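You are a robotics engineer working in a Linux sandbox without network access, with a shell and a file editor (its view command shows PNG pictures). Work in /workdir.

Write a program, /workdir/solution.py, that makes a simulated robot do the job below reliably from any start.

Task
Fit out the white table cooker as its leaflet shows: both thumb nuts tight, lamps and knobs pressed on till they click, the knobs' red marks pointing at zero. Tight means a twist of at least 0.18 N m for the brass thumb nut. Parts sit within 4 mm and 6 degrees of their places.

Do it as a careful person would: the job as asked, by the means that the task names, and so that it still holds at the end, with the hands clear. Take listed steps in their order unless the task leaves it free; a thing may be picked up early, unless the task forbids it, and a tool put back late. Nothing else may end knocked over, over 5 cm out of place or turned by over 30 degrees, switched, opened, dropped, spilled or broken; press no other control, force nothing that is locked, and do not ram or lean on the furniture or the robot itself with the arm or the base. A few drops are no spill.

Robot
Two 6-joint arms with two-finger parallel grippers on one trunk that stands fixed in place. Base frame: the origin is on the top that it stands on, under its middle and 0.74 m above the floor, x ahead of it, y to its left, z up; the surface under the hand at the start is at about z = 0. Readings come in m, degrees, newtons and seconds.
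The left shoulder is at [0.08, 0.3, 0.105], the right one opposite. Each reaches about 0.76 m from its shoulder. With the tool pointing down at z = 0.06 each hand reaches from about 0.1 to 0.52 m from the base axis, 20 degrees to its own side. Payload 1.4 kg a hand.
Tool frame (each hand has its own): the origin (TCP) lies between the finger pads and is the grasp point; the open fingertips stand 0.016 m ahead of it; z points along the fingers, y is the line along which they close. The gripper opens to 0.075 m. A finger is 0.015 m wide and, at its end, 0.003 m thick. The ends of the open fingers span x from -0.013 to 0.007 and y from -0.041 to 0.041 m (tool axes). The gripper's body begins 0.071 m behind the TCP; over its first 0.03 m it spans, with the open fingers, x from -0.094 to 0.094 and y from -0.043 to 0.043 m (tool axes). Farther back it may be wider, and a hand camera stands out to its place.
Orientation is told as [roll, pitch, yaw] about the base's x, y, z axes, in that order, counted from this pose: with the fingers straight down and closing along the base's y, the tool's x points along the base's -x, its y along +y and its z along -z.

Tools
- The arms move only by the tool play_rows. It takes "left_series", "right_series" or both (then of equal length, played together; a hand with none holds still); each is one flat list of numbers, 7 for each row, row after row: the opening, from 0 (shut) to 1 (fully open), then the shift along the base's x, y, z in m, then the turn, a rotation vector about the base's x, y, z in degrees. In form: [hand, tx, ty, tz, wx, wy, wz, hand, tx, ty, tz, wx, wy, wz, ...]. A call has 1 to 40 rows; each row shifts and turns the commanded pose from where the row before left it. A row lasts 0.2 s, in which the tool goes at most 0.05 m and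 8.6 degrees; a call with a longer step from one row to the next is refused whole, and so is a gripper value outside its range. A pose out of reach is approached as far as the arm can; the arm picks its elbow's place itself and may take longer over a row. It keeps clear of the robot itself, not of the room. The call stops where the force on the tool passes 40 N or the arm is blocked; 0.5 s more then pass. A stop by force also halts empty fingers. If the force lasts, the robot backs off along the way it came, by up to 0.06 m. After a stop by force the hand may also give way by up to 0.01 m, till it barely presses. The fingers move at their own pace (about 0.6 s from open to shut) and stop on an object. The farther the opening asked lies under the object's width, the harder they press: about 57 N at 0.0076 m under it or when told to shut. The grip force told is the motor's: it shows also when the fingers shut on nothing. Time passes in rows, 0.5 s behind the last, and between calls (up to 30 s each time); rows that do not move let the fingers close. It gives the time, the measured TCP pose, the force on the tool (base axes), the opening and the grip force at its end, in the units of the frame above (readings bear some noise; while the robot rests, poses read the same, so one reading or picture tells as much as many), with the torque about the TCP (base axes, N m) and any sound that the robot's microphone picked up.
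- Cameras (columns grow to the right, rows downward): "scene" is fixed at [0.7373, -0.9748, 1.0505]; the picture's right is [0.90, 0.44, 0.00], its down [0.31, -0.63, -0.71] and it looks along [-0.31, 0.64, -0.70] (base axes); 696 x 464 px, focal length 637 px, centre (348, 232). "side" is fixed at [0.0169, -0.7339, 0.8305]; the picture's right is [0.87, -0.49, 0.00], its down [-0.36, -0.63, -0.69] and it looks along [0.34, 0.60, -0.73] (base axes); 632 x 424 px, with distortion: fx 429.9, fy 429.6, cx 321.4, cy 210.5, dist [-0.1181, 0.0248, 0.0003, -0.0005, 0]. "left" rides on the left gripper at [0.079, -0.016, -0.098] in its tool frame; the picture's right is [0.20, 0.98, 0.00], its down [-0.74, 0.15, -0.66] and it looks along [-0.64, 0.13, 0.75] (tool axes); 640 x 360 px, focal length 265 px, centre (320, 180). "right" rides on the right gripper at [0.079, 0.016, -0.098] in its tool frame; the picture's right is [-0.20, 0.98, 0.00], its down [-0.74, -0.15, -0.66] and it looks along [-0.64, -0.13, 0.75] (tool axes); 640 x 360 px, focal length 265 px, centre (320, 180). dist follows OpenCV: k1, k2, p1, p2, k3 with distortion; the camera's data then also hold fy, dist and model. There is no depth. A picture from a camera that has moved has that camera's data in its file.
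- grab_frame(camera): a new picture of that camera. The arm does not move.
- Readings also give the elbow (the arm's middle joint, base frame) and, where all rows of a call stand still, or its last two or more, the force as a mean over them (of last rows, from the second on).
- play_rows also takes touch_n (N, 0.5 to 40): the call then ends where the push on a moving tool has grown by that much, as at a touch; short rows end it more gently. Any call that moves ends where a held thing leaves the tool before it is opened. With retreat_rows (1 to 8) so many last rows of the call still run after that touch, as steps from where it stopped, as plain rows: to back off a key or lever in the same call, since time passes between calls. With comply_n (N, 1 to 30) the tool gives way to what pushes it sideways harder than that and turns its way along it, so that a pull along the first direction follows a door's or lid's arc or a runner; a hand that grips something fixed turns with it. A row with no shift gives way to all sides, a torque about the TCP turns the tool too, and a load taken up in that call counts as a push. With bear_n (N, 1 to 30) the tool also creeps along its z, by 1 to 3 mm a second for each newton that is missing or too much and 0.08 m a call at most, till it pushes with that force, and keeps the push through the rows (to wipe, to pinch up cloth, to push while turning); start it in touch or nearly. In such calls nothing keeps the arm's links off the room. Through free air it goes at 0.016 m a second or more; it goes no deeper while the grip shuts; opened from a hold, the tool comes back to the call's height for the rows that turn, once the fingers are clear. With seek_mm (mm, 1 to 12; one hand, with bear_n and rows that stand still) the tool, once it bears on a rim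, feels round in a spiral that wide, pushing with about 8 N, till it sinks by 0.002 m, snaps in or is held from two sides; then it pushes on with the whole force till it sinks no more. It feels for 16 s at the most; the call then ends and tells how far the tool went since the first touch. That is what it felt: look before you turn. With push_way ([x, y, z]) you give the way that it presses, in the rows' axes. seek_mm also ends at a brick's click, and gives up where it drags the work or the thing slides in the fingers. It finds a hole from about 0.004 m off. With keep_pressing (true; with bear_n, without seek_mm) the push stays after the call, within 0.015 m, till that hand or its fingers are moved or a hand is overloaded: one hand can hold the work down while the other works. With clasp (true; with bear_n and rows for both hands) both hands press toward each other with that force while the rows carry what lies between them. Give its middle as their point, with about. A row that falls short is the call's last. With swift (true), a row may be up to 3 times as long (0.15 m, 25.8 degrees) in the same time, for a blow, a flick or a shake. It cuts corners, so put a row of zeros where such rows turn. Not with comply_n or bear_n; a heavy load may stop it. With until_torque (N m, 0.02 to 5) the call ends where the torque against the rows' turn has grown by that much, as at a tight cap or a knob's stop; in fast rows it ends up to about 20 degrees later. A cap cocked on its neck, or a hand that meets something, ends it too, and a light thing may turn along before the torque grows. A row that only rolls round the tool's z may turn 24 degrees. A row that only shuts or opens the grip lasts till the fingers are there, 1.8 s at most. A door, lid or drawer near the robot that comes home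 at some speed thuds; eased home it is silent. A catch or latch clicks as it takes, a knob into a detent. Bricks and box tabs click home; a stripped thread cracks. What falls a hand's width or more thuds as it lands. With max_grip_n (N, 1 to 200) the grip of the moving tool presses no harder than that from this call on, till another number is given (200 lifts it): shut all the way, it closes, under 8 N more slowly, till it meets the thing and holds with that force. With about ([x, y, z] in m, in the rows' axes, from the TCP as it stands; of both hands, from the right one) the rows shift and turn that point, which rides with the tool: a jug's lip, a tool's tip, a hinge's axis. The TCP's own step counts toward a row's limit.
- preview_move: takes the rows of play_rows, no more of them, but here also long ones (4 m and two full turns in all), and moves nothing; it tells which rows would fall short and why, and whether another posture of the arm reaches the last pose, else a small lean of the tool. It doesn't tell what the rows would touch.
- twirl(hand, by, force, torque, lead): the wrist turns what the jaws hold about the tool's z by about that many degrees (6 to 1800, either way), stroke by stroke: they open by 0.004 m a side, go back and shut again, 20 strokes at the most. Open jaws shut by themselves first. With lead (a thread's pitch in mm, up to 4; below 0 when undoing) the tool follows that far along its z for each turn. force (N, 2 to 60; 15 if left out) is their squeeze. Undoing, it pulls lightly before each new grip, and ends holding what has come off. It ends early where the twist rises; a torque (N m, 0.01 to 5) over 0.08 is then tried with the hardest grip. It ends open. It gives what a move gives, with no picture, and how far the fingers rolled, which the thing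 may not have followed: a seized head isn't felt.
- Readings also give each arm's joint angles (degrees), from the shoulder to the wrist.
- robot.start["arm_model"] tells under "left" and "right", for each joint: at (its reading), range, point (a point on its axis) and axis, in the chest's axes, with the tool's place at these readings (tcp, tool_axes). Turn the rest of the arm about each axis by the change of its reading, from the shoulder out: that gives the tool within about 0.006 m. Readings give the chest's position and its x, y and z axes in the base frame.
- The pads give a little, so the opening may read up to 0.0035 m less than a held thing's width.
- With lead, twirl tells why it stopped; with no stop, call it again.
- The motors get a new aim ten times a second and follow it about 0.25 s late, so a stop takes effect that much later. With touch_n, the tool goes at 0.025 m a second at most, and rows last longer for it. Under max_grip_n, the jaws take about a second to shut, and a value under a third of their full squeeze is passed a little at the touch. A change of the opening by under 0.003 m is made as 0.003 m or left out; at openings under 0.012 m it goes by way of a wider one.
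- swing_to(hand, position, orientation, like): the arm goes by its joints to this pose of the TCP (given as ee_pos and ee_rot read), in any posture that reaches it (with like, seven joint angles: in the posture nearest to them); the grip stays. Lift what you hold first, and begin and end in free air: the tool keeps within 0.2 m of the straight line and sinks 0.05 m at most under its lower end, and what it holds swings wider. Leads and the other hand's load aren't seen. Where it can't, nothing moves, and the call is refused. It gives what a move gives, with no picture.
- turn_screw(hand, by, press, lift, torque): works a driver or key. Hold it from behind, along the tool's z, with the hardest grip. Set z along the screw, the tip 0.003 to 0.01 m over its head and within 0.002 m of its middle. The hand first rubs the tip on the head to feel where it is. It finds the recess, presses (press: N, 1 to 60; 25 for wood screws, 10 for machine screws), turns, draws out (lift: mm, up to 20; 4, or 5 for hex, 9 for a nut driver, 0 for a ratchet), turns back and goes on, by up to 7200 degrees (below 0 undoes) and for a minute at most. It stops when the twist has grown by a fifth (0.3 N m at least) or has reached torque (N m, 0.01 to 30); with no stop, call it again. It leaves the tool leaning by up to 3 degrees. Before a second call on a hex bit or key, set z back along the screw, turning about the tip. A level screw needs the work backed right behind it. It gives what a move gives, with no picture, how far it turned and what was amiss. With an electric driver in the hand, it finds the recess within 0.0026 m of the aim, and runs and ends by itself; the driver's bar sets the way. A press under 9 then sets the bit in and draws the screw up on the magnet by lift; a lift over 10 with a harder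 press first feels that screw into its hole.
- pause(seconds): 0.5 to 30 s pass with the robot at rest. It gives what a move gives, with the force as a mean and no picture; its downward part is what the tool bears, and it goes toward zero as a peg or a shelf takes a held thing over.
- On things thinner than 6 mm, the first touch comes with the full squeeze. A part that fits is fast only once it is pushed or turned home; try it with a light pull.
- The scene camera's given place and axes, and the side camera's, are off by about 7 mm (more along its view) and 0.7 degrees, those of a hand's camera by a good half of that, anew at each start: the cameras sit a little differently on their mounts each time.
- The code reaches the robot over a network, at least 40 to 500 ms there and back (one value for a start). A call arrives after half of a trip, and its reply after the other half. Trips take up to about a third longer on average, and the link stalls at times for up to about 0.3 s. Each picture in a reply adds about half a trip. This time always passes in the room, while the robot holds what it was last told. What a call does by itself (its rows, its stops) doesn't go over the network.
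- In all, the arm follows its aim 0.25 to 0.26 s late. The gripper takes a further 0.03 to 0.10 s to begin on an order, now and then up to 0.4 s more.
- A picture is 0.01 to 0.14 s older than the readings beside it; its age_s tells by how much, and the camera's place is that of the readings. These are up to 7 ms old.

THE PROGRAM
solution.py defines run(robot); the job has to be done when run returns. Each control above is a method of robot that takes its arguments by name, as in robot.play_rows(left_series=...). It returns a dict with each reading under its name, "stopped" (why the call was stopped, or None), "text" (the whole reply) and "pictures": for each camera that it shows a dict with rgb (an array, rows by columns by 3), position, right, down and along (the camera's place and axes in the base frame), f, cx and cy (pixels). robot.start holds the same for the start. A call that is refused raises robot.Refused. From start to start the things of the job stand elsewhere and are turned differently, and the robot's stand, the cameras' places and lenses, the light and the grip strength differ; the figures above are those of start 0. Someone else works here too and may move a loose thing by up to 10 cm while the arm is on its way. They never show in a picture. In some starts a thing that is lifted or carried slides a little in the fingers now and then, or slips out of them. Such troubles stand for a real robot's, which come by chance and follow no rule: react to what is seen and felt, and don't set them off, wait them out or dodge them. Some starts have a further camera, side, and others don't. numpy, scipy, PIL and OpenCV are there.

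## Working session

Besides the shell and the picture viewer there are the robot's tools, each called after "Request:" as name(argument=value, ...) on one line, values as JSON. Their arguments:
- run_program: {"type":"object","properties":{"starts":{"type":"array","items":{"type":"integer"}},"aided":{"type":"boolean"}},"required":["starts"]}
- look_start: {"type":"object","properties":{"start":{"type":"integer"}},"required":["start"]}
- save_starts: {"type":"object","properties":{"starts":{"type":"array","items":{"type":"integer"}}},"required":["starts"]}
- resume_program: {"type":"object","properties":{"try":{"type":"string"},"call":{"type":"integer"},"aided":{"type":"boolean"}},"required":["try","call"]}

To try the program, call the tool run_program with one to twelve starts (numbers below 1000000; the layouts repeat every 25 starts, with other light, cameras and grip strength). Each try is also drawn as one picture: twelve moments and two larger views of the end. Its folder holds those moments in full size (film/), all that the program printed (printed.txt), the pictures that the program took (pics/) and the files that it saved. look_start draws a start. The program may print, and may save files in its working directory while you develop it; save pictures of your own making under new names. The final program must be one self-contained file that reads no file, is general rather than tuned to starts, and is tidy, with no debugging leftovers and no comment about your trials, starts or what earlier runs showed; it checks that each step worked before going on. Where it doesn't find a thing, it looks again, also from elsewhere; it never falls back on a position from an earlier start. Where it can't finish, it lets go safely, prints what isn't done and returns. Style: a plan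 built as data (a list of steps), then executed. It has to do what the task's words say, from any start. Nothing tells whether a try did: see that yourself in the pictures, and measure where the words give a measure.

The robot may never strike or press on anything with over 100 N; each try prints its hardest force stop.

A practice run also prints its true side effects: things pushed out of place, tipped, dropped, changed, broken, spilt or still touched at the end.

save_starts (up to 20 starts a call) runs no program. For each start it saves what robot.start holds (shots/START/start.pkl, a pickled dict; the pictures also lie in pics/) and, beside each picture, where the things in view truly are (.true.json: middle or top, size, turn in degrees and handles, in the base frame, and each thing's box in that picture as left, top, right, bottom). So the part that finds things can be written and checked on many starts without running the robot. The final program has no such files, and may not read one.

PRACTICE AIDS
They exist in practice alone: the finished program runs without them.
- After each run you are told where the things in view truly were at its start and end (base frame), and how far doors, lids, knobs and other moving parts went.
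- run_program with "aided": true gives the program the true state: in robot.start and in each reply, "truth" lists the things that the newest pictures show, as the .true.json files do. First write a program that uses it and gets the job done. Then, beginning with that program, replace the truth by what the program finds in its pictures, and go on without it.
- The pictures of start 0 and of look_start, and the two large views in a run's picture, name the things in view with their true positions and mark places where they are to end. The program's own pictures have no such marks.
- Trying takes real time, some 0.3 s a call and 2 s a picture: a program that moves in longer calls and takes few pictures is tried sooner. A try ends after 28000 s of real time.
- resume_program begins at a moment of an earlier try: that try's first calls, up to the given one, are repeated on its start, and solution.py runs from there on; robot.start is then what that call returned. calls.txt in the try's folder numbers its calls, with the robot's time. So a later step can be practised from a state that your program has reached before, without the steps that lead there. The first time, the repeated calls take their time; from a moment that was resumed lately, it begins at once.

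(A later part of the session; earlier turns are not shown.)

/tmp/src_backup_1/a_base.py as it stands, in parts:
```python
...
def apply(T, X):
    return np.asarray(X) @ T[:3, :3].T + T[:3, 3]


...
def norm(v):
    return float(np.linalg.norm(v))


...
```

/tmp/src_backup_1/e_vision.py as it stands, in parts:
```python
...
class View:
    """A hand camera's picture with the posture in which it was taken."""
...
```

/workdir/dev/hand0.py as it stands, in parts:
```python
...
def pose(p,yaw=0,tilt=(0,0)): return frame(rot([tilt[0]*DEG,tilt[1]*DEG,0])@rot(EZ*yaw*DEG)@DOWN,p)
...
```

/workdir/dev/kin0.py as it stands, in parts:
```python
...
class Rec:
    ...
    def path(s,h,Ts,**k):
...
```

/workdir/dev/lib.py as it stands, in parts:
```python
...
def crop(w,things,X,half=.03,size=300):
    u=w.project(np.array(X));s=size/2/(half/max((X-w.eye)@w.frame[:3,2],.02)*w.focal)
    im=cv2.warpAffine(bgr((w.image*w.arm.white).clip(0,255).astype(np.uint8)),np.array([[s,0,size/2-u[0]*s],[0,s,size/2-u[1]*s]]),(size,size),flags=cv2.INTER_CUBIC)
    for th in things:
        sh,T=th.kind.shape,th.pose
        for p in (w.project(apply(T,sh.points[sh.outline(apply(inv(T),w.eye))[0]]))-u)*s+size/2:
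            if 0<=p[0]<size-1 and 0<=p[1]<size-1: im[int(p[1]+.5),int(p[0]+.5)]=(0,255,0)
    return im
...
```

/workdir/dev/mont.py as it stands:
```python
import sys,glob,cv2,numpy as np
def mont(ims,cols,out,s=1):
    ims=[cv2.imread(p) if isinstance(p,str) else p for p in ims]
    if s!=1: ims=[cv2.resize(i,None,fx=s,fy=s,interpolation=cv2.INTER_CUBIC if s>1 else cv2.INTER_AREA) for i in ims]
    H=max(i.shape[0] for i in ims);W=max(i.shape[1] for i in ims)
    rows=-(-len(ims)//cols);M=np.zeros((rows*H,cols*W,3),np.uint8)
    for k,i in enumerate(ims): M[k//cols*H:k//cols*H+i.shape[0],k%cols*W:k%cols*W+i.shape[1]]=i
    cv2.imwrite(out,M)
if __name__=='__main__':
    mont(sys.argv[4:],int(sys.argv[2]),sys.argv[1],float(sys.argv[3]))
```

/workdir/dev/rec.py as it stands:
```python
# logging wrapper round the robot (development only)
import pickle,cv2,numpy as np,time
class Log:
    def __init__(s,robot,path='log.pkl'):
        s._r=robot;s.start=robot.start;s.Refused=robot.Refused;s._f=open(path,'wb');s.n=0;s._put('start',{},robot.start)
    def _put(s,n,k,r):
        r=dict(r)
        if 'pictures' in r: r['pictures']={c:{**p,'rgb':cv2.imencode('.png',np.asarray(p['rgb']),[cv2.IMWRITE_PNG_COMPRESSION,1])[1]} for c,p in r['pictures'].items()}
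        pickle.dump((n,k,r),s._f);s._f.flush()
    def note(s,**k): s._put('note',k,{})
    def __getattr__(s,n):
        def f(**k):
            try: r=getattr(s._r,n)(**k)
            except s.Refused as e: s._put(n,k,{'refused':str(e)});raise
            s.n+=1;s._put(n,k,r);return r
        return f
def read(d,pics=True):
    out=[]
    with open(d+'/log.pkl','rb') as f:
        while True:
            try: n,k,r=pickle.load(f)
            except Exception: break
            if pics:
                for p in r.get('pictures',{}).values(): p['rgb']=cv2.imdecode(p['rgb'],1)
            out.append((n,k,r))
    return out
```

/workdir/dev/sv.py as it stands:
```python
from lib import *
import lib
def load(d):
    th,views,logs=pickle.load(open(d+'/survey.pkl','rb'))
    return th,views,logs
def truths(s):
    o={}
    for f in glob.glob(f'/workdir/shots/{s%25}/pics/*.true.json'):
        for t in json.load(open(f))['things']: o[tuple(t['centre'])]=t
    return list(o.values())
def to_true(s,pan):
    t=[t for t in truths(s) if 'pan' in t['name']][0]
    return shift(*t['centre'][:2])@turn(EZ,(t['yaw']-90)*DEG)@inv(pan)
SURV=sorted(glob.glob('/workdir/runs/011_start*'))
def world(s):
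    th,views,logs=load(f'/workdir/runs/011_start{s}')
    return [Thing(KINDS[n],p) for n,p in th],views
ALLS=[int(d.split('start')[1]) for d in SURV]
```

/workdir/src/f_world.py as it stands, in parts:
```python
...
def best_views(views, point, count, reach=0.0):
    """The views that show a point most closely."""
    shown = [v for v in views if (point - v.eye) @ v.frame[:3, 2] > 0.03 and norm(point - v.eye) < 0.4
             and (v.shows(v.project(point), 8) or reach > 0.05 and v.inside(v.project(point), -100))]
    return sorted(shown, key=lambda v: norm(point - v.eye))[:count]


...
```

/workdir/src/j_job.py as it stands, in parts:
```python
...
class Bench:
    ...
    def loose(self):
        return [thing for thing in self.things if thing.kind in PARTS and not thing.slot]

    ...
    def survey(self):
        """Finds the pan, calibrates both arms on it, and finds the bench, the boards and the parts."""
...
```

```bash
cd /workdir; head -c 14000 runs/012_start56/trace.txt
```

```text
  66 missing []
  66 === checkpoint 0 call 66 t 136 real 184
  66 ===== 0 spring 1
  68 track support spring sup 0.77/0.72 n 33 mean 3.0 moved [0.1 -0.7 -0.0 | -0.0 0.0 -1.1] #1
  69 grip off [-1.0 0.6 0.6 | -0.3 0.1 -0.1]
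  70 width 14.1 of 15.0 force 30 [-0.4 -0.0 1.6 | -0.3 0.2 0.3]
  72 track support spring sup 0.83/0.93 n 13 mean 4.8 moved [0.5 -1.5 -0.4 | -4.7 -1.9 -0.2] #2
  72 in hand [-1.6 -0.3 0.2 | 0.4 -5.0 0.2]
  72 goal quality 1.26
  75 pan sup 0.91 n 249 [0.1 0.5 0.2 | 0.0 -0.1 0.0]
  75 track support spring sup 0.89/0.90 n 10 mean 2.0 moved [0.0 0.2 0.1 | 0.4 -0.7 -0.4] #3
  75 in hand [0.0 -0.2 -0.1 | 0.3 0.7 0.5]
  77 dry [1.2 0.1 14.6 | 0.4 -0.2 -0.0]
  78 pan sup 0.89 n 225 [0.7 0.1 0.0 | -0.1 -0.1 -0.0]
  78 track support spring sup 0.89/0.89 n 11 mean 1.8 moved [0.0 0.2 0.0 | 0.4 -0.1 -0.5] #4
  78 in hand [0.0 -0.2 -0.0 | 0.3 0.1 0.5]
  80 stab 0 [-0.1 -0.8 3.0 | 0.3 -0.1 -0.1] [0.1, -0.6, 1.0]
  81 pan sup 0.88 n 208 [1.3 -0.1 -0.0 | -0.1 -0.1 -0.1]
  81 track support spring sup 0.68/0.23 n 14 mean 1.7 moved [0.5 0.0 0.1 | 0.1 -1.5 -0.2] #5
  81 in hand [0.5 -0.0 -0.0 | 0.0 1.5 0.2]
  81 seen [-0.1 -0.6 3.1 | 0.5 -1.6 -0.1]
  84 pan sup 0.90 n 264 [1.4 -0.9 0.5 | -0.0 -0.1 -0.1]
  84 track support spring sup 0.47/0.34 n 31 mean 1.0 moved [0.6 0.1 -0.0 | -0.0 0.0 -0.2] #6
  84 CHECK spring 1 [0.6 0.1 -0.0 | -0.0 0.0 -0.2]
  84 === checkpoint 1 call 84 t 185 real 245
  84 ===== 1 spring 2
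  87 track support spring sup 0.76/0.79 n 34 mean 4.4 moved [0.1 -1.1 -0.1 | -0.0 0.0 -0.7] #7
  88 grip off [0.1 1.0 -1.8 | -0.3 -0.1 -0.0]
  89 width 13.8 of 15.0 force 26 [-0.3 0.1 -0.1 | -0.1 -0.1 -0.1]
  91 track support spring sup 0.78/0.81 n 18 mean 5.2 moved [0.5 0.2 -0.2 | -0.3 -0.4 0.0] #8
  91 in hand [0.4 0.3 0.2 | -0.5 0.0 -0.0]
  91 goal quality 1.5
  93 pan sup 0.85 n 505 [0.5 0.5 0.5 | 0.1 -0.0 -0.0]
  93 track support spring sup 0.74/0.75 n 19 mean 1.2 moved [0.6 -0.6 -0.0 | -0.1 -0.9 0.8] #9
  93 in hand [0.6 -0.6 0.0 | 0.9 0.1 -0.8]
  95 dry [0.8 -0.8 15.6 | -0.2 0.0 -0.0]
  96 pan sup 0.83 n 488 [1.5 -0.2 0.2 | 0.1 -0.0 -0.2]
  96 track support spring sup 0.78/0.79 n 15 mean 1.6 moved [0.1 0.0 -0.0 | 0.3 -0.2 0.6] #10
  96 in hand [-0.0 -0.1 0.0 | 0.2 -0.3 -0.6]
  98 stab 0 [-1.3 1.2 -1.5 | 0.1 -0.1 0.2] [-0.3, 1.1, 0.6]
  99 pan sup 0.82 n 424 [0.4 0.5 0.2 | 0.1 -0.0 -0.0]
  99 track support spring sup 0.84/0.42 n 19 mean 1.4 moved [0.0 0.1 0.1 | -0.3 -0.0 0.3] #11
  99 in hand [-0.1 -0.0 -0.1 | 0.0 0.3 -0.3]
  99 seen [-0.2 0.5 -1.3 | -0.3 -0.2 0.4]
 102 pan sup 0.85 n 481 [-0.3 0.4 0.5 | -0.0 0.0 0.1]
 102 track support spring sup 0.80/0.80 n 54 mean 1.6 moved [-0.5 0.2 -0.0 | 0.0 -0.0 0.5] #12
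 102 CHECK spring 2 [-0.5 0.2 -0.0 | 0.0 -0.0 0.5]
 102 === checkpoint 2 call 102 t 222 real 295
 102 ===== 2 spring 3
 108 inspect support spring None ['#13', '#14', '#15']
 120 rescan [ 0.491 -0.391] missing [] ['#16', '#17', '#18', '#19', '#20', '#21']
 120 TROUBLE the support spring was not where it had been
 126 inspect support spring (np.float64(0.54), '[-13.7 12.4 -0.0 | -0.1 -0.1 178.4]', array([ 1.  , -0.01,  0.  ])) ['#22', '#23', '#24']
 128 track support spring sup 0.53/0.60 n 59 mean 4.4 moved [1.3 -0.7 -0.1 | 0.0 0.0 -2.8] #25
 129 grip off [1.1 0.3 0.3 | 0.3 0.0 -0.1]
 130 width 13.4 of 15.0 force 27 [1.1 -0.2 0.3 | 0.3 0.0 -0.2]
 132 track support spring sup 0.95/0.92 n 15 mean 2.1 moved [0.3 -0.5 0.8 | 2.4 2.7 0.4] #26
 132 in hand [-0.8 -0.1 -0.6 | 0.1 3.6 -0.4]
 132 goal quality -9.0
 132 stopover 0.956162018110744 2.9875 [ 0.378 -0.13   0.028]
 142 inspect support spring (np.float64(0.6), '[-4.3 2.8 -19.8 | -123.8 130.6 0.0]', array([-0., -0.,  1.])) ['#27', '#28', '#29']
 144 track support spring sup 0.97/0.97 n 45 mean 1.2 moved [-0.3 -0.3 -0.0 | 0.1 -0.0 -1.0] #30
 145 grip off [-0.3 2.3 1.5 | -0.1 -0.1 -0.1]
 146 width 14.1 of 15.0 force 30 [-1.4 3.9 3.7 | -0.3 0.0 -0.2]
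 148 track support spring sup 0.92/0.89 n 14 mean 1.4 moved [1.0 0.7 0.1 | 1.0 -1.5 0.3] #31
 148 in hand [-1.1 -0.4 -0.3 | 0.7 -1.6 -0.3]
 148 goal quality 1.04
 150 pan sup 0.84 n 493 [0.7 -0.1 1.0 | 0.2 -0.2 0.0]
 150 track support spring sup 0.86/0.87 n 13 mean 1.7 moved [-0.1 -0.1 0.0 | -0.5 0.2 -0.1] #32
 150 in hand [-0.0 -0.2 -0.0 | 0.4 -0.3 0.2]
 152 dry [1.2 -0.1 13.5 | -0.1 -0.1 -0.2]
 153 pan sup 0.83 n 440 [1.3 -0.6 0.8 | 0.1 -0.2 -0.0]
 153 track support spring sup 0.87/0.79 n 11 mean 1.9 moved [-0.1 -0.1 0.0 | -0.2 0.1 -0.0] #33
 153 in hand [-0.0 -0.1 -0.0 | 0.2 -0.1 0.1]
 155 stab 0 [-0.4 -0.4 -2.4 | -0.2 0.1 0.2] [0.6, 0.4, -0.1]
 156 pan sup 0.80 n 324 [1.1 -0.5 0.6 | 0.2 -0.2 0.0]
 156 track support spring sup 0.81/0.82 n 13 mean 1.7 moved [-0.0 0.0 -0.0 | 0.2 0.2 0.1] #34
 156 in hand [0.0 0.0 0.0 | 0.1 0.3 -0.1]
 156 seen [-0.1 -0.5 -2.2 | -0.1 0.3 0.2]
 159 pan sup 0.85 n 522 [1.2 -0.9 0.7 | 0.2 -0.2 -0.0]
 159 track support spring sup 0.95/0.95 n 26 mean 1.6 moved [-1.0 -0.3 -0.0 | -0.1 -0.0 -0.0] #35
 159 CHECK spring 3 [-1.0 -0.3 -0.0 | -0.1 -0.0 -0.0]
 159 === checkpoint 3 call 159 t 332 real 449
 159 ===== 3 spring 4
 165 inspect support spring (np.float64(0.38), '[2.2 -0.2 0.0 | -0.1 0.3 -9.2]', array([1., 0., 0.])) ['#36', '#37', '#38']
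 167 track support spring sup 0.48/0.54 n 58 mean 4.4 moved [-0.6 -2.0 -0.0 | 0.0 0.0 -1.2] #39
 168 grip off [0.3 -0.0 -0.7 | -0.2 0.0 0.0]
 169 width 13.4 of 15.0 force 27 [0.6 -0.4 -0.3 | -0.0 0.0 0.0]
 171 track support spring sup 0.53/0.53 n 15 mean 3.5 moved [-0.1 -1.1 0.7 | -0.8 0.4 0.9] #40
 171 in hand [-1.2 -0.2 -0.2 | 0.1 -0.8 -1.0]
 171 goal quality -9.0
 171 stopover 0.9526772151853757 3.0 [ 0.346 -0.394  0.028]
 181 inspect support spring (np.float64(0.69), '[-4.0 -4.2 -19.9 | 177.9 -27.7 -0.0]', array([0., 0., 1.])) ['#41', '#42', '#43']
 183 track support spring sup 0.73/0.87 n 52 mean 4.5 moved [-0.3 -1.3 -0.1 | -0.0 0.0 -0.9] #44
 184 grip off [-0.9 0.8 -0.3 | -0.1 -0.0 -0.0]
 185 width 13.4 of 15.0 force 26 [-1.1 0.6 -0.0 | -0.1 -0.1 0.1]
 187 track support spring sup 0.96/0.93 n 19 mean 4.3 moved [-0.0 0.3 -0.2 | -0.4 0.6 0.5] #45
 187 in hand [0.3 -0.2 0.2 | 0.3 -0.6 -0.5]
 187 goal quality 1.5
 189 pan sup 0.91 n 543 [0.6 0.5 -0.0 | 0.1 -0.0 0.0]
 189 track support spring sup 0.75/0.76 n 22 mean 0.8 moved [0.2 -0.9 0.1 | -0.9 -0.3 0.5] #46
 189 in hand [0.9 -0.2 -0.1 | 0.3 0.9 -0.5]
 191 dry [-0.5 1.2 15.8 | -0.1 0.0 0.1]
 192 pan sup 0.91 n 487 [0.5 0.6 -0.1 | 0.1 -0.0 0.0]
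 192 track support spring sup 0.88/0.90 n 18 mean 0.8 moved [0.1 0.0 0.0 | 0.2 -0.0 0.1] #47
 192 in hand [-0.0 -0.0 -0.0 | 0.0 -0.2 -0.1]
 194 stab 0 [0.8 0.8 -1.0 | -0.1 0.1 0.0] [-0.8, 0.9, 5.2]
 195 pan sup 0.90 n 398 [0.8 1.3 -0.1 | 0.2 -0.1 0.1]
 195 track support spring sup 0.83/0.52 n 20 mean 1.3 moved [-0.1 -0.2 0.1 | -0.7 0.1 0.1] #48
 195 in hand [0.2 0.1 -0.2 | -0.1 0.7 -0.1]
 195 seen [0.4 -0.0 -0.7 | -0.8 0.2 0.1]
 198 pan sup 0.92 n 509 [0.1 0.0 0.0 | -0.0 -0.0 0.0]
 198 track support spring sup 0.87/0.87 n 58 mean 1.0 moved [-0.1 0.0 -0.0 | 0.0 -0.0 -0.6] #49
 198 CHECK spring 4 [-0.1 0.0 -0.0 | 0.0 -0.0 -0.6]
 198 === checkpoint 4 call 198 t 417 real 608
 198 ===== 4 spring 5
 204 inspect support spring (np.float64(0.52), '[1.8 1.0 0.0 | 0.1 -0.3 -12.3]', array([ 1.   , -0.002, -0.   ])) ['#50', '#51', '#52']
 206 track support spring sup 0.56/0.65 n 48 mean 4.2 moved [1.1 -2.3 -0.0 | 0.0 0.0 -4.1] #53
 207 grip off [-2.4 2.3 -1.0 | -0.4 -0.0 0.0]
 209 grip off [-0.5 -0.3 0.9 | 0.1 -0.1 -0.1]
 210 width 13.4 of 15.0 force 26 [-1.0 0.4 1.2 | -0.0 -0.2 0.0]
 212 track support spring sup 0.58/0.58 n 15 mean 3.8 moved [-0.3 -0.9 0.7 | -0.5 0.9 1.5] #54
 212 in hand [-1.0 -0.4 -0.3 | 0.4 -0.4 -1.8]
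 212 goal quality -9.0
 212 stopover 0.9686141501165861 3.0 [ 0.346 -0.391  0.028]
 222 inspect support spring (np.float64(0.7), '[-5.7 -1.4 -19.8 | 177.2 -31.7 -0.0]', array([-0.,  0.,  1.])) ['#55', '#56', '#57']
 224 track support spring sup 0.80/0.82 n 55 mean 4.1 moved [0.1 -1.0 -0.1 | -0.0 0.0 3.0] #58
 225 grip off [1.0 -1.1 0.8 | 0.1 -0.1 0.1]
 226 width 13.4 of 15.0 force 27 [0.8 -1.9 2.0 | 0.3 -0.0 -0.3]
 228 track support spring sup 0.95/0.95 n 13 mean 4.0 moved [0.1 0.3 -0.1 | -0.1 0.1 0.1] #59
 228 in hand [0.3 -0.0 0.1 | 0.0 -0.1 -0.1]
 228 goal quality 1.33
 230 pan sup 0.89 n 297 [1.0 -0.0 -0.1 | 0.1 -0.1 -0.1]
 230 track support spring sup 0.87/0.88 n 13 mean 2.5 moved [-0.2 -0.1 -0.3 | -0.5 -0.9 -0.0] #60
 230 in hand [0.1 -0.1 0.3 | 0.2 -1.0 0.0]
 232 dry [1.0 0.4 13.9 | -0.1 0.0 -0.1]
 233 pan sup 0.88 n 242 [1.5 0.1 0.1 | -0.0 -0.1 -0.0]
 233 track support spring sup 0.83/0.87 n 12 mean 2.4 moved [0.4 -0.3 -0.1 | -0.7 -1.7 -0.4] #61
 233 in hand [-0.5 -0.2 0.1 | 0.3 -1.8 0.4]
 235 stab 0 [2.1 2.4 10.6 | 0.9 -0.3 0.2] [1.8, -0.6, 11.8]
 236 pan sup 0.87 n 240 [1.2 0.3 -0.9 | 0.1 -0.1 0.0]
 236 track support spring sup 0.97/0.97 n 10 mean 2.2 moved [0.6 -0.4 -0.1 | -0.9 -1.7 -0.3] #62
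 236 in hand [-0.7 -0.2 0.0 | 0.4 -1.9 0.3]
 236 seen [3.0 1.7 11.4 | -0.0 -2.0 -0.1]
 239 dry [1.0 0.6 14.7 | 0.0 0.1 0.1]
 240 pan sup 0.87 n 229 [0.8 0.2 -0.1 | 0.1 -0.1 0.0]
 240 track support spring sup 0.93/0.96 n 10 mean 1.9 moved [-0.4 -0.2 0.1 | -0.2 1.0 -0.1] #63
 240 in hand [0.4 -0.3 -0.1 | 0.5 0.9 0.2]
 242 stab 1 [-1.0 0.8 10.8 | 0.1 -0.2 0.3] [2.1, -1.0, 12.4]
 243 pan sup 0.87 n 223 [1.0 0.6 -0.7 | 0.3 -0.1 -0.1]
 243 track support spring sup 0.87/0.93 n 12 mean 2.1 moved [0.3 0.0 -0.1 | 0.1 -0.6 0.0] #64
 243 in hand [-0.3 0.1 0.0 | -0.2 -0.5 -0.0]
 243 seen [-0.8 0.4 11.4 | -0.0 -0.7 0.4]
 246 dry [-0.4 -0.5 14.4 | -0.2 -0.2 0.1]
 247 pan sup 0.87 n 237 [0.8 0.3 -0.0 | 0.2 -0.1 0.0]
 247 track support spring sup 0.95/0.96 n 9 mean 2.1 moved [-0.1 -0.1 0.0 | -0.3 0.2 -0.2] #65
 247 in hand [0.1 -0.2 -0.0 | 0.3 0.1 0.3]
 249 stab 2 [0.9 -0.5 -1.7 | -0.1 -0.2 0.2] [0.5, 0.8, 2.5]
 250 pan sup 0.83 n 174 [0.3 0.9 0.3 | 0.1 -0.1 0.0]
 250 track support spring sup 0.84/0.86 n 14 mean 2.1 moved [0.2 -0.3 -0.0 | -0.5 -0.5 -0.1] #66
 250 in hand [-0.3 -0.2 -0.0 | 0.4 -0.6 0.1]
 250 seen [1.6 -1.3 -2.0 | -0.6 -0.6 0.1]
 253 pan sup 0.89 n 235 [0.1 -0.2 0.1 | 0.0 -0.0 0.0]
 253 track support spring sup 0.76/0.79 n 44 mean 1.2 moved [-1.1 0.3 -0.0 | -0.0 -0.1 -0.0] #67
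 253 CHECK spring 5 [-1.1 0.3 -0.0 | -0.0 -0.1 -0.0]
 253 === checkpoint 5 call 253 t 506 real 766
 253 ===== 5 spring 6
 259 inspect support spring (np.float64(0.53), '[3.0 -0.2 0.1 | -0.0 -1.4 -12.3]', array([ 1.  , -0.02,  0.  ])) ['#68', '#69', '#70']
 261 track support spring sup 0.77/0.78 n 28 mean 2.7 moved [2.7 -1.0 -0.0 | -0.0 0.0 -2.9] #71
 262 grip off [-1.2 0.1 -2.3 | 0.6 0.0 -0.2]
 264 grip off [0.5 0.1 -1.0 | 0.1 0.2 -0.1]
 265 width 13.4 of 15.0 force 28 [0.7 0.4 0.2 | 0.2 0.3 0.1]
 267 track support spring sup 0.55/0.71 n 27 mean 3.3 moved [-0.2 -0.8 0.0 | 1.0 0.4 2.6] #72
 267 in hand [0.8 0.1 0.3 | 0.4 -1.0 -2.6]
 267 goal quality -9.0
 267 stopover 0.9935628707413242 3.0 [ 0.346 -0.394  0.028]
 277 inspect support spring (np.float64(0.73), '[-4.8 5.7 -19.6 | -174.0 45.9 0.0]', array([ 0., -0.,  1.])) ['#73', '#74', '#75']
 279 track support spring sup 0.79/0.80 n 52 mean 4.8 moved [-1.0 -0.6 -0.1 | -0.0 0.0 0.1] #76
 280 grip off [0.8 0.1 -0.6 | 0.0 0.2 -0.1]
 281 width 13.4 of 15.0 force 27 [1.1 -0.9 1.4 | 0.2 -0.0 -0.2]
 283 track support spring sup 0.96/0.97 n 16 mean 5.0 moved [1.1 1.3 -0.5 | 0.9 -0.7 -0.1] #77
 283 in hand [1.7 -0.0 0.5 | 0.0 1.1 0.1]
 283 goal quality 1.5
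 285 pan sup 0.85 n 346 [1.1 0.1 -0.1 | 0.1 -0.1 0.0]
 285 track support spring sup 0.77/0.78 n 18 mean 1.7 moved [0.4 -0.2 -0.3 | 1.1 -1.5 0.4] #78
 285 in hand [-0.0 -0.4 0.3 | 0.7 -1.7 -0.4]
 287 dry [0.4 2.7 14.4 | -0.1 0.1 0.3]
 288 pan sup 0.83 n 256 [0.6 0.8 0.2 | 0.1 -0.0 0.2]
 288 track support spring sup 0.80/0.80 n 16 mean 1.3 moved [0.2 0.2 -0.1 | 0.7 -0.6 0.1] #79
 288 in hand [-0.3 -0.1 0.1 | 0.1 -0.9 -0.1]
 290 stab 0 [-0.4 0.6 -1.1 | -0.0 0.0 0.3] [-0.2, 0.6, 4.6]
 291 pan sup 0.82 n 163 [0.6 0.7 0.1 | 0.0 -0.1 0.1]
 291 track support spring sup 0.81/0.78 n 18 mean 1.2 moved [-0.0 -0.3 0.1 | -0.7 0.2 0.1] #80
 291 in hand [0.2 -0.1 -0.1 | 0.2 0.7 -0.1]
 291 seen [-0.4 0.5 -0.9 | -0.6 0.3 0.5]
 294 pan sup 0.85 n 306 [-0.0 0.2 0.7 | 0.0 0.0 0.1]
 294 track support spring sup 0.84/0.84 n 59 mean 1.0 moved [-1.2 -0.1 -0.0 | 0.0 -0.0 -0.5] #81
 294 CHECK spring 6 [-1.2 -0.1 -0.0 | 0.0 -0.0 -0.5]
 294 === checkpoint 6 call 294 t 595 real 898
 294 ===== 6 capacitor
 297 track capacitor sup 0.93/0.93 n 68 mean 4.5 moved [0.5 0.4 -0.0 | -0.0 -0.0 -2.0] #82
 298 grip off [0.4 0.1 0.1 | -0.1 -0.1 -0.0]
 299 width 14.4 of 15.0 force 27 [-0.3 0.1 1.6 | 0.1 -0.1 0.1]
 301 track capacitor sup 0.87/0.86 n 30 mean 3.3 moved [-0.1 -0.7 -0.2 | -1.5 0.0 0.3] #83
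 301 in hand [-0.7 -0.1 0.3 | 0.0 -1.5 -0.3]
 301 goal quality 1.45
 303 pan sup 0.87 n 349 [0.5 -1.0 0.1 | -0.3 0.1 0.0]
 303 track capacitor sup 0.83/0.82 n 30 mean 3.0 moved [0.1 -0.1 -0.2 | 0.5 -0.2 -0.0] #84
 303 in hand [-0.1 0.1 0.2 | -0.2 0.5 0.1]
 305 dry [-0.4 -0.4 10.0 | 0.0 0.1 0.2]
 306 pan sup 0.85 n 328 [0.2 -1.1 -0.3 | -0.2 -0.1 -0.1]
 306 track capacitor sup 0.75/0.74 n 30 mean 2.8 moved [0.0 -0.3 -0.1 | -0.1 -0.1 -0.2] #85
 306 in hand [-0.3 0.0 0.2 | -0.1 -0.1 0.2]
 308 stab 0 [0.7 -2.0 0.1 | -0.5 -0.1 -0.0] [0.2, -0.1, 0.2]
 309 pan sup 0.60 n 274 [-0.1 0.1 -0.3 | -0.2 0.3 0.1]
 309 track capacitor sup 0.60/0.59 n 16 mean 1.8 moved [-0.0 1.2 -0.4 | 0.8 0.0 0.1] #86
 309 in hand [1.2 -0.0 0.3 | 0.0 0.8 -0.1]
 309 seen [1.1 -2.1 -0.3 | 0.4 -0.4 -0.1]
 312 pan sup 0.86 n 382 [-1.1 -2.3 -0.2 | -0.3 0.1 -0.3]
 312 track capacitor sup 0.74/0.56 n 53 mean 4.1 moved [0.3 0.8 -0.0 | 0.0 0.0 1.7] #87
 312 CHECK capacitor [0.3 0.8 -0.0 | 0.0 0.0 1.7]
 312 === checkpoint 7 call 312 t 621 real 936
 312 ===== 7 terminal block
 314 track terminal block sup 0.87/0.88 n 138 mean 4.8 moved [0.5 -0.1 -0.0 | 0.0 -0.0 -0.1] #88
 315 grip off [-1.5 -1.0 -0.8 | 0.2 0.1 -0.3]
 316 width 21.1 of 22.0 force 27 [-1.6 -0.8 -0.3 | 0.1 0.1 -0.3]
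 318 track terminal block sup 0.85/0.85 n 96 mean 4.4 moved [0.1 -0.3 -0.1 | 1.0 -0.1 0.6] #89
 318 in hand [0.
```

```bash
cd /workdir; for d in runs/011_*; do echo $d $(stat -c %y $d/pics/* | sort | sed -n '1p;$p' | cut -c12-19) $(stat -c %y $d/survey.pkl | cut -c12-19); done; ls runs/012_start56 runs/012_start56/pics | head -50; head -20 runs/012_start56/calls.txt | cut -c1-200; du -sh runs/012_start56; df -h . | tail -1;  tail -c +14000 runs/012_start56/trace.txt | grep -v "pan sup\|in hand" | head -c 7000
```

```text
runs/011_start51 00:00:00 00:00:00 11:39:40
runs/011_start56 00:00:00 00:00:00 11:40:01
runs/011_start57 00:00:00 00:00:00 11:39:13
runs/011_start58 00:00:00 00:00:00 11:39:33
runs/011_start60 00:00:00 00:00:00 11:39:44
runs/011_start61 00:00:00 00:00:00 11:39:58
runs/011_start62 00:00:00 00:00:00 11:39:14
runs/011_start64 00:00:00 00:00:00 11:40:17
runs/011_start65 00:00:00 00:00:00 11:39:34
runs/011_start67 00:00:00 00:00:00 11:39:30
runs/011_start69 00:00:00 00:00:00 11:39:29
runs/011_start73 00:00:00 00:00:00 11:40:04
runs/012_start56:
calls.txt
ck_00.pkl
ck_01.pkl
ck_02.pkl
ck_03.pkl
ck_04.pkl
ck_05.pkl
ck_06.pkl
ck_07.pkl
ck_08.pkl
ck_09.pkl
ck_10.pkl
dbg
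film
film.png
log.pkl
moves.pkl
pics
printed.txt
solution.py
survey.pkl
trace.txt

runs/012_start56/pics:
000_left.json
000_left.png
000_right.json
000_right.png
000_scene.json
000_scene.png
000_side.json
000_side.png
007_right.json
007_right.png
010_right.json
010_right.png
012_right.json
012_right.png
015_right.json
015_right.png
018_right.json
018_right.png
020_right.json
020_right.png
023_right.json
023_right.png
026_right.json
026_right.png
029_right.json
1 0.9 s swing_to
2 2.9 s play_rows
3 3.8 s swing_to
4 5.7 s play_rows
5 9.5 s play_rows
6 9.7 s grab_frame
7 16.0 s play_rows
8 16.2 s grab_frame
9 19.3 s play_rows
10 19.6 s grab_frame
11 23.1 s play_rows
12 23.3 s grab_frame
13 31.8 s play_rows
14 32.0 s grab_frame
15 35.1 s play_rows
16 35.4 s grab_frame
17 38.5 s play_rows
18 38.7 s grab_frame
19 43.6 s play_rows
20 43.8 s grab_frame
162M	runs/012_start56
/dev/vda        252G  4.3G   77G   6% /
.3 -0.1 0.1 | 0.1 -1.0 -0.6]
 318 goal quality 1.5
 320 track terminal block sup 0.76/0.76 n 97 mean 4.1 moved [0.0 0.1 -0.2 | 0.9 0.1 0.2] #90
 322 dry [-0.0 0.3 7.3 | -0.0 -0.0 0.0]
 323 track terminal block sup 0.72/0.72 n 98 mean 3.1 moved [-0.0 0.0 -0.2 | 0.3 0.1 0.0] #91
 325 stab 0 [2.2 0.5 7.5 | -0.2 -0.3 0.5] [0.5, -2.0, 7.7]
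 326 track terminal block sup 0.75/0.76 n 98 mean 3.5 moved [-0.0 -0.2 0.0 | -0.4 0.1 0.1] #92
 326 seen [0.0 -0.7 7.2 | -0.7 0.2 0.2]
 329 dry [0.5 0.2 11.3 | -0.1 -0.2 0.1]
 330 track terminal block sup 0.77/0.77 n 98 mean 3.3 moved [-0.1 0.1 -0.0 | 0.2 0.2 -0.0] #93
 332 stab 1 [0.2 -1.7 7.0 | -0.1 -0.1 -0.0] [0.4, -0.7, 6.2]
 333 track terminal block sup 0.75/0.75 n 100 mean 3.4 moved [-0.1 -0.0 0.1 | -0.1 0.2 -0.0] #94
 333 seen [0.0 -1.3 7.4 | -0.3 0.3 0.0]
 336 dry [0.9 0.6 10.2 | -0.1 0.0 0.2]
 337 track terminal block sup 0.73/0.73 n 97 mean 3.1 moved [0.0 0.0 -0.0 | 0.0 -0.1 0.1] #95
 339 stab 2 [-0.4 0.2 6.9 | -0.1 -0.1 -0.1] [0.1, -0.8, 7.1]
 340 track terminal block sup 0.76/0.76 n 97 mean 3.5 moved [-0.0 0.1 0.1 | 0.3 -0.0 0.0] #96
 340 seen [0.9 0.9 6.9 | 0.2 -0.1 0.4]
 343 dry [1.0 -0.9 9.0 | 0.0 0.4 0.2]
 344 track terminal block sup 0.77/0.77 n 101 mean 3.6 moved [-0.0 0.0 0.1 | -0.0 0.2 0.1] #97
 346 stab 3 [0.2 1.8 7.2 | -0.0 0.0 0.1] [0.9, -0.7, 8.6]
 347 track terminal block sup 0.75/0.75 n 98 mean 3.3 moved [-0.0 0.0 0.1 | -0.1 0.0 0.1] #98
 347 seen [0.0 1.9 7.6 | -0.2 0.1 0.1]
 350 dry [0.8 0.7 10.1 | 0.1 0.2 0.1]
 351 track terminal block sup 0.75/0.74 n 97 mean 3.1 moved [-0.0 -0.0 0.1 | -0.1 0.0 -0.1] #99
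 353 stab 4 [0.4 -0.3 0.6 | -0.3 -0.3 -0.1] [0.8, -0.6, 3.4]
 354 track terminal block sup 0.70/0.69 n 78 mean 2.5 moved [0.1 -0.3 0.2 | -0.7 0.0 0.1] #100
 354 seen [0.6 -0.5 1.0 | -1.1 -0.3 0.1]
 357 track terminal block sup 0.89/0.78 n 122 mean 4.3 moved [-0.7 0.0 -0.0 | -0.0 0.0 0.2] #101
 357 CHECK terminal block [-0.7 0.0 -0.0 | -0.0 0.0 0.2]
 357 === checkpoint 8 call 357 t 678 real 1024
 357 ===== 8 right regulator
 359 track energy regulator sup 0.93/0.93 n 232 mean 3.4 moved [-0.4 -0.2 0.0 | -0.1 0.1 -0.1] #102
 360 grip off [2.1 -1.4 1.2 | -0.1 0.4 0.1]
 362 grip off [1.1 -2.3 0.3 | 0.2 -0.1 0.0]
 363 width 33.6 of 34.0 force 26 [0.5 -2.1 0.6 | 0.1 -0.3 0.1]
 365 track energy regulator sup 0.90/0.90 n 142 mean 1.6 moved [0.4 -0.4 0.0 | -0.1 0.1 0.8] #103
 365 goal quality 1.3
 367 track energy regulator sup 0.80/0.40 n 148 mean 1.8 moved [0.1 -0.8 -0.1 | -0.3 -0.4 -0.1] #104
 369 dry [1.8 0.1 10.2 | -0.2 -0.2 0.1]
 370 track energy regulator sup 0.81/0.81 n 147 mean 1.9 moved [0.0 -0.3 -0.1 | 0.0 0.1 0.1] #105
 372 stab 0 [0.5 -0.3 1.1 | -0.2 -0.3 -0.0] [1.2, -1.3, 0.0]
 373 track energy regulator sup 0.87/0.86 n 123 mean 1.3 moved [0.1 -0.1 -0.0 | -0.0 -0.1 -0.0] #106
 373 seen [0.6 -0.5 1.1 | -0.3 -0.5 -0.2]
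 376 track energy regulator sup 0.85/0.62 n 195 mean 1.1 moved [-0.9 -0.9 -0.0 | -0.1 0.0 -0.1] #107
 376 CHECK right regulator [-0.9 -0.9 -0.0 | -0.1 0.0 -0.1]
 376 === checkpoint 9 call 376 t 704 real 1058
 376 ===== 9 left regulator
 382 inspect energy regulator (np.float64(0.64), '[0.5 0.1 0.9 | 0.9 -0.5 -0.4]', array([ 0.014, -0.242,  0.97 ])) ['#108', '#109', '#110']
 384 track energy regulator sup 0.85/0.33 n 237 mean 2.2 moved [-0.1 1.1 -0.2 | -0.2 0.4 0.6] #111
 385 grip off [3.1 -0.0 2.5 | 0.5 0.2 -0.2]
 387 grip off [3.4 1.9 3.2 | 0.3 0.0 -0.8]
 389 grip off [4.0 2.2 1.0 | 0.2 -0.1 -0.6]
 390 TROUBLE the fingers do not get down round the energy regulator
 396 inspect energy regulator (np.float64(0.66), '[0.3 -0.8 0.1 | -0.0 -1.2 -1.0]', array([ 0.028, -0.24 ,  0.97 ])) ['#112', '#113', '#114']
 398 track energy regulator sup 0.82/0.82 n 234 mean 2.2 moved [0.3 0.8 -0.1 | -0.1 0.5 1.1] #115
 399 grip off [0.3 -0.4 0.8 | 0.2 -0.1 -0.2]
 400 width 41.9 of 42.0 force 27 [0.6 -0.6 0.8 | 0.1 -0.3 -0.1]
 402 track energy regulator sup 0.88/0.88 n 181 mean 1.3 moved [0.0 -0.4 0.6 | -0.7 1.4 -0.6] #116
 402 goal quality 0.59
 404 track energy regulator sup 0.82/0.82 n 177 mean 1.7 moved [-0.1 -0.2 -0.0 | -0.1 -0.1 -0.3] #117
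 406 dry [0.1 0.2 11.0 | -0.2 -0.3 -0.1]
 407 track energy regulator sup 0.72/0.74 n 176 mean 1.8 moved [0.5 0.1 -0.3 | 0.1 -1.0 -0.1] #118
 409 stab 0 [0.2 -1.5 4.8 | -0.3 -0.3 -0.2] [-1.6, -0.6, 5.7]
 410 track energy regulator sup 0.73/0.74 n 171 mean 1.7 moved [0.2 -0.0 -0.0 | -0.0 -0.4 -0.1] #119
 410 seen [0.4 -1.4 5.2 | -0.5 -0.7 -0.2]
 413 dry [0.1 -0.9 8.5 | -0.2 -0.3 -0.1]
 414 track energy regulator sup 0.73/0.73 n 172 mean 1.8 moved [-0.1 -0.0 0.0 | 0.1 0.1 0.1] #120
 416 stab 1 [2.2 -0.4 5.1 | -0.3 -0.4 0.2] [0.7, -0.2, 1.1]
 417 track energy regulator sup 0.74/0.74 n 172 mean 1.8 moved [-0.1 0.1 0.1 | 0.1 -0.3 0.3] #121
 417 seen [1.8 -0.9 5.6 | -0.2 -0.7 0.4]
 420 dry [-0.2 -1.7 10.6 | -0.4 0.2 -0.1]
 421 track energy regulator sup 0.76/0.76 n 172 mean 1.3 moved [0.1 -0.0 -0.0 | -0.1 -0.0 -0.0] #122
 423 stab 2 [0.5 2.0 2.6 | -0.2 -0.2 0.2] [-0.5, 0.6, 0.3]
 424 track energy regulator sup 0.75/0.51 n 166 mean 1.7 moved [0.4 0.1 0.2 | 0.1 -1.0 -0.1] #123
 424 seen [0.1 0.3 2.5 | -0.0 -1.2 -0.1]
 427 track energy regulator sup 0.82/0.81 n 224 mean 1.8 moved [0.8 -0.2 0.2 | 0.1 -0.1 0.2] #124
 427 CHECK left regulator [0.8 -0.2 0.2 | 0.1 -0.1 0.2]
 427 === checkpoint 10 call 427 t 784 real 1153
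 427 ===== 10 right element
 430 track element sup 0.79/0.79 n 186 mean 5.6 moved [0.8 -0.5 0.0 | -0.1 0.2 0.0] #125
 431 grip off [0.3 0.9 -4.1 | -0.3 0.1 0.1]
 433 grip off [1.0 -4.5 -17.0 | 1.7 0.6 -0.1]
 435 grip off [-0.4 0.4 -3.0 | -0.3 0.5 0.0]
 436 TROUBLE the fingers do not get down round the element
 439 track element sup 0.81/0.81 n 206 mean 5.5 moved [0.6 0.9 0.0 | 0.1 -0.3 -0.1] #126
 440 grip off [0.5 0.3 -2.7 | 0.2 0.1 -0.1]
 442 grip off [-0.7 1.7 -2.5 | -0.1 -0.1 -0.5]
 444 grip off [0.1 2.1 -2.5 | -0.1 -0.1 0.1]
 445 TROUBLE the fingers do not get down round the element
 448 track element sup 0.71/0.58 n 258 mean 5.0 moved [-1.1 -0.4 -0.1 | -0.1 -0.2 -0.4] #127
 449 grip off [-1.7 0.5 -4.0 | -0.2 0.1 0.1]
 451 grip off [0.1 0.4 -4.0 | -0.1 -0.1 -0.1]
 453 grip off [0.8 1.3 -4.0 | -0.6 -0.1 -0.4]
 454 TROUBLE the fingers do not get down round the element
 457 track element sup 0.73/0.73 n 204 mean 4.9 moved [-0.1 0.3 0.1 | -0.2 -0.1 2.8] #128
 458 grip off [-0.3 -1.5 -3.5 | 0.0 0.0 0.5]
 460 grip off [-1.6 0.3 -3.3 | -0.3 -0.3 0.3]
 462 grip off [-1.9 1.4 -3.0 | -0.3 -0.3 -0.0]
 463 TROUBLE the fingers do not get down round the element
 466 track element sup 0.78/0.57 n 224 mean 5.0 moved [0.2 0.8 -0.3 | 0.1 -0.2 2.4] #129
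 467 grip off [-0.6 -0.4 -3.8 | 0.1 -0.0 -0.1]
 469 grip off [-1.0 2.0 -3.7 | -0.3 -0.2 -0.2]
 471 grip off [-0.4 0.0 -3.7 | 0.0 0.1 0.0]
 472 TROUBLE the fingers do not get down round the element
 475 track element sup 0.90/0.91 n 203 mean 5.5 moved [0.4 -1.2 0.0 | -0.1 0.1 -2.7] #130
 476 grip off [3.1 2.4 -6.2 | 0.2 0.2 -0.1]
 478 grip off [0.2 1.3 -5.8 | 0.1 -0.5 -0.4]
 480 grip off [0.6 1.3 -5.5 | 0.1 -0.3 -0.3]
 481 TROUBLE th
```

```bash
cd /workdir; cat > dev/m.py <<'E'
# montage of debug crops: run-dir cols scale numbers...
import sys; sys.path.insert(0,'/workdir/dev')
from mont import mont
import glob
d=glob.glob('/workdir/runs/'+sys.argv[1])[0];N=[]
for a in sys.argv[4:]:
    N+=list(range(int(a.split('-')[0]),int(a.split('-')[-1])+1))
mont([f'{d}/dbg/{n}.jpg' for n in N],int(sys.argv[2]),'/workdir/v/a.png',float(sys.argv[3]))
E
python3 dev/m.py 012_start56 5 1 13-15 22-26 36-40 2 5 6 62 90 92 101; cp v/a.png v/b.png;  python3 dev/m.py 012_start56 2 1 125 126
```

```text
(no output)
```

View /workdir/v/b.png

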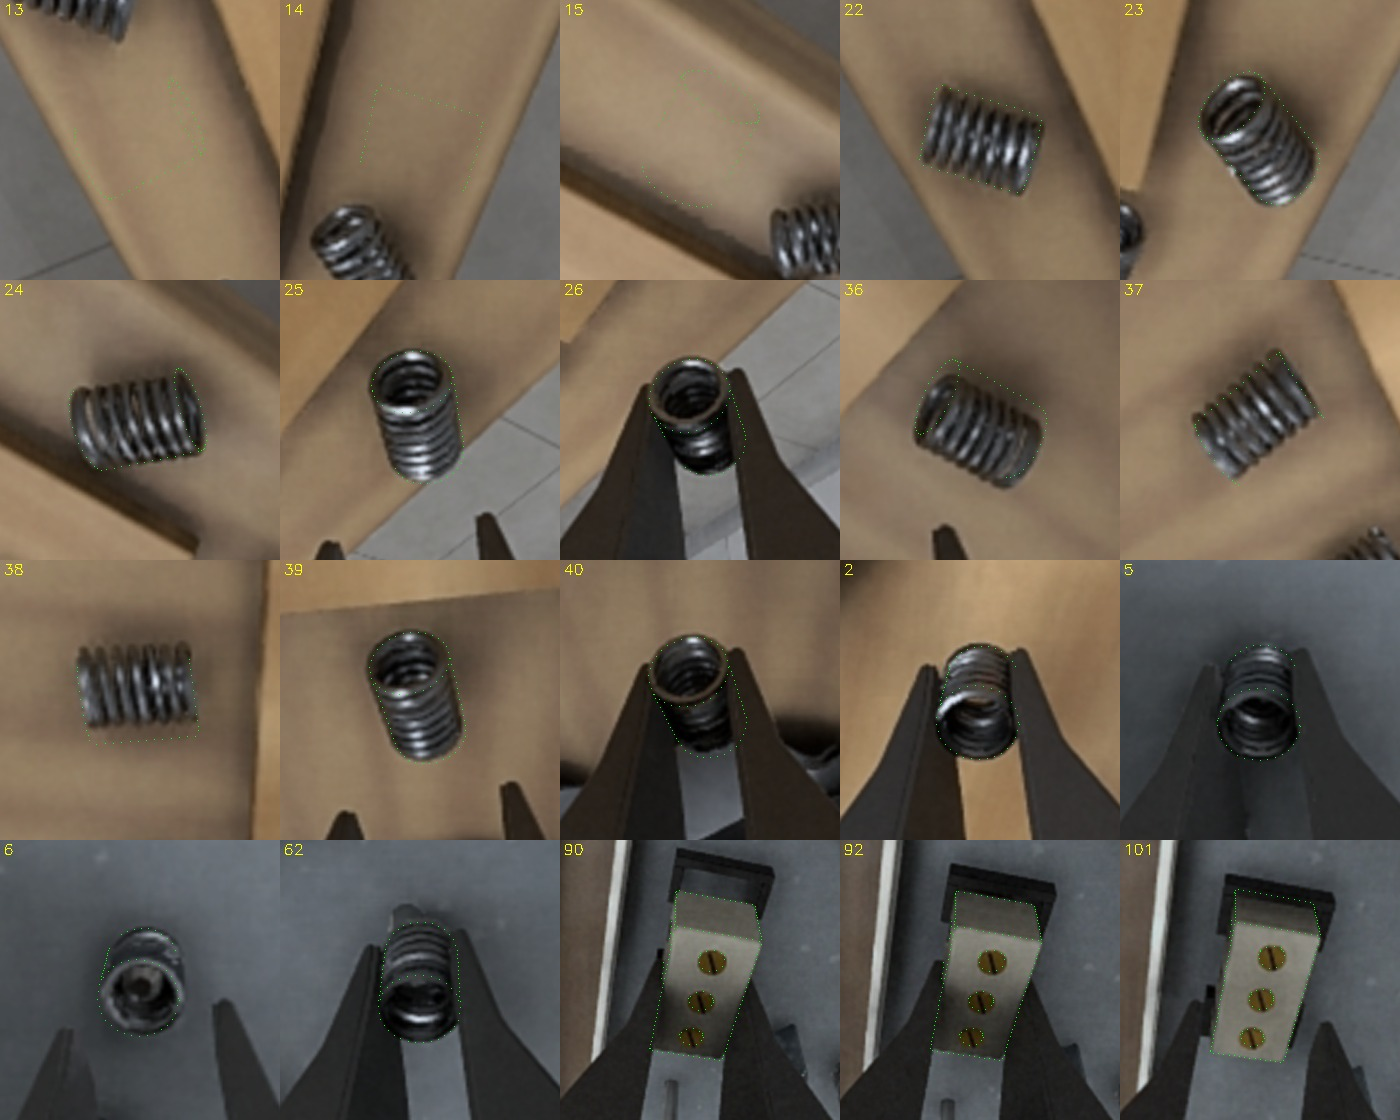

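View /workdir/v/a.png

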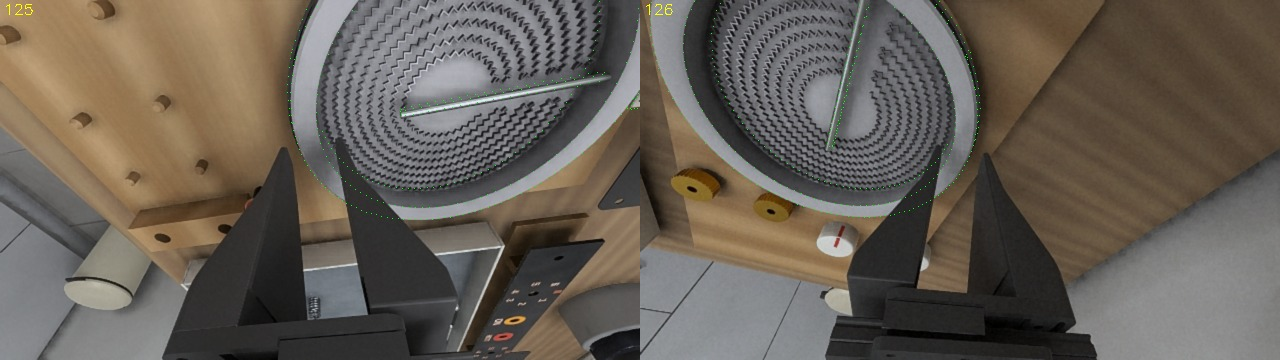

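```bash
cd /workdir; export OMP_NUM_THREADS=1; cat > /tmp/a.py <<'E'
import sys; sys.path.insert(0,'/workdir/dev')
from sv import *
from rec import read
job,_,_=pickle.load(open('runs/012_start56/ck_00.pkl','rb'))
M=to_true(56,job.pan.pose)
for t in job.loose():
    if t.kind is SPRING: print((t.middle/MM).round(),(apply(M,t.middle)/MM).round(),t.pose[:3,2])
th,views,_=pickle.load(open('runs/012_start56/survey.pkl','rb'))
L=read('runs/012_start56');h=job.hands[0]
V=[(i,View(h.arm,r['pictures']['right'],np.zeros(6),0.02)) for i,(n,k,r) in enumerate(L[:270]) if n=='grab_frame' and 'right' in r['pictures']]
ims=[]
for t in [t for t in job.loose() if t.kind is SPRING and abs(t.pose[2,2])<.5][:4]:
    W=[(i,v) for i,v in V if best_views([v],t.middle,1) and norm(v.eye-t.middle)<.26]
    row=[]
    for i,v in [W[k] for k in np.linspace(0,len(W)-1,9).astype(int)]:
        im=crop(v,[t],t.middle,.035,160);cv2.putText(im,str(i),(3,14),0,.5,(0,255,255),1);row.append(im)
    ims+=row
mont(ims,9,'v/a.png')
E
python3 /tmp/a.py; cat runs/011_start56/printed.txt | tail -3; python3 - <<'E'
import sys; sys.path.insert(0,'/workdir/dev')
from lib import *
L=sum(pickle.load(open('/workdir/runs/012_start56/moves.pkl','rb')),[])
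for name,sel in (('long',lambda l:l[4] and np.abs(l[6]).max()>15*DEG),('short',lambda l:l[4] and np.abs(l[6]).max()<15*DEG)):
    S=[l for l in L if sel(l) and l[5]<.2];m=np.array([l[1] for l in S])/DEG;s=np.array([l[3] for l in S])
    print(name,len(S),'med abs',np.median(np.abs(m),0),'lag',np.median(m*np.sign(s),0),'frac moving',(np.abs(s)>.9).mean(0))
    for j in range(6):
        k=np.abs(s[:,j])>.9;print('   ',j,'moving %.2f'%np.median(np.abs(m[k,j])),'still %.2f'%np.median(np.abs(m[~k,j])) if (~k).any() else '')
print(np.array([l[2] for l in L[::12]])/DEG)
E
```

```text
[ 429. -378.   18.] [ 435. -382.   18.] [-0.  0.  1.]
[ 348. -370.   18.] [ 354. -375.   18.] [-0.  0.  1.]
[ 491. -391.    7.] [ 497. -395.    7.] [ 0.999  0.045 -0.   ]
[ 383. -462.    7.] [ 389. -466.    7.] [ 0.282 -0.959  0.   ]
[ 462. -464.    7.] [ 468. -467.    7.] [ 0.072 -0.997  0.   ]
[ 430. -463.    7.] [ 436. -467.    7.] [ 0.433 -0.901 -0.   ]
find_pan 1 (np.float64(0.87), 985, array([ 0.324, -0.011, -0.003]))
board rack 0.84 [ 0.292 -0.341  0.   ] [ 0.293 -0.339  0.   ] -0.6
board board 0.53 [0.297 0.335 0.   ] [ 0.299  0.335 -0.   ] -0.7
long 74 med abs [0.13  0.283 0.294 0.253 0.153 0.207] lag [ 0.026 -0.126  0.174  0.023 -0.008  0.003] frac moving [0.959 0.959 0.973 1.    0.973 0.905]
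    0 moving 0.13 still 0.12
    1 moving 0.28 still 0.17
    2 moving 0.29 still 0.38
    3 moving 0.25 
    4 moving 0.15 still 0.15
    5 moving 0.21 still 0.08
short 71 med abs [0.136 0.203 0.455 0.415 0.103 0.098] lag [ 0.033  0.171  0.362  0.354  0.013 -0.003] frac moving [0.704 0.972 1.    1.    0.634 0.69 ]
    0 moving 0.16 still 0.10
    1 moving 0.21 still 0.10
    2 moving 0.45 
    3 moving 0.42 
    4 moving 0.13 still 0.04
    5 moving 0.16 still 0.06
[[ 0.     0.     0.     0.     0.     0.   ]
 [ 0.063 -0.035 -0.02  -0.083  0.027 -0.059]
 [ 0.028 -0.091 -0.548  0.52  -0.051 -0.001]
 [ 0.071 -0.131 -0.413  0.236 -0.03  -0.068]
 [ 0.012 -0.063  0.071  0.125 -0.063  0.043]
 [ 0.024 -0.182 -0.102  0.199 -0.061  0.062]
 [-0.166  0.156 -0.397  0.329  0.129  0.121]
 [-0.12  -0.013  0.014 -0.011 -0.088  0.035]
 [-0.034 -0.165 -0.289  0.34   0.098  0.001]
 [ 0.038 -0.259 -0.434  0.554 -0.245  0.117]
 [-0.101  0.308 -1.409  0.513 -0.068  0.187]
 [-0.001  0.077 -0.513  0.509  0.022  0.184]
 [-0.128 -0.032 -0.293  0.143 -0.111  0.153]
 [ 0.073  0.34  -0.002 -0.645 -0.03   0.22 ]
 [-0.042  0.135 -0.587  0.287 -0.186  0.499]
 [-0.159  0.286  1.004 -1.576 -0.05   0.278]
 [ 0.071 -0.036 -0.171  0.273 -0.036 -0.036]
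 [-0.104 -0.105  0.234 -0.208 -0.003  0.113]
 [ 0.012  0.116  0.095 -0.127 -0.041 -0.128]
 [ 0.063  0.093 -0.193  0.098  0.021 -0.168]
 [-0.11  -0.148  0.249 -0.099  0.056 -0.109]
 [ 0.028 -1.047  0.511 -0.799 -0.037 -0.061]
 [ 0.021 -0.791  1.31  -0.917 -0.101 -0.077]
 [-0.101 -0.073 -0.098 -0.412  0.013 -0.005]
 [-0.054 -0.063 -0.092 -0.183  0.017 -0.038]
 [-0.16  -0.021  0.453 -1.142  0.029  0.245]
 [-0.438  1.306  1.706 -2.     0.011  0.215]
 [ 2.    -2.     2.    -2.    -2.    -1.47 ]
 [ 2.    -0.139  2.    -1.345 -2.    -1.192]]
```

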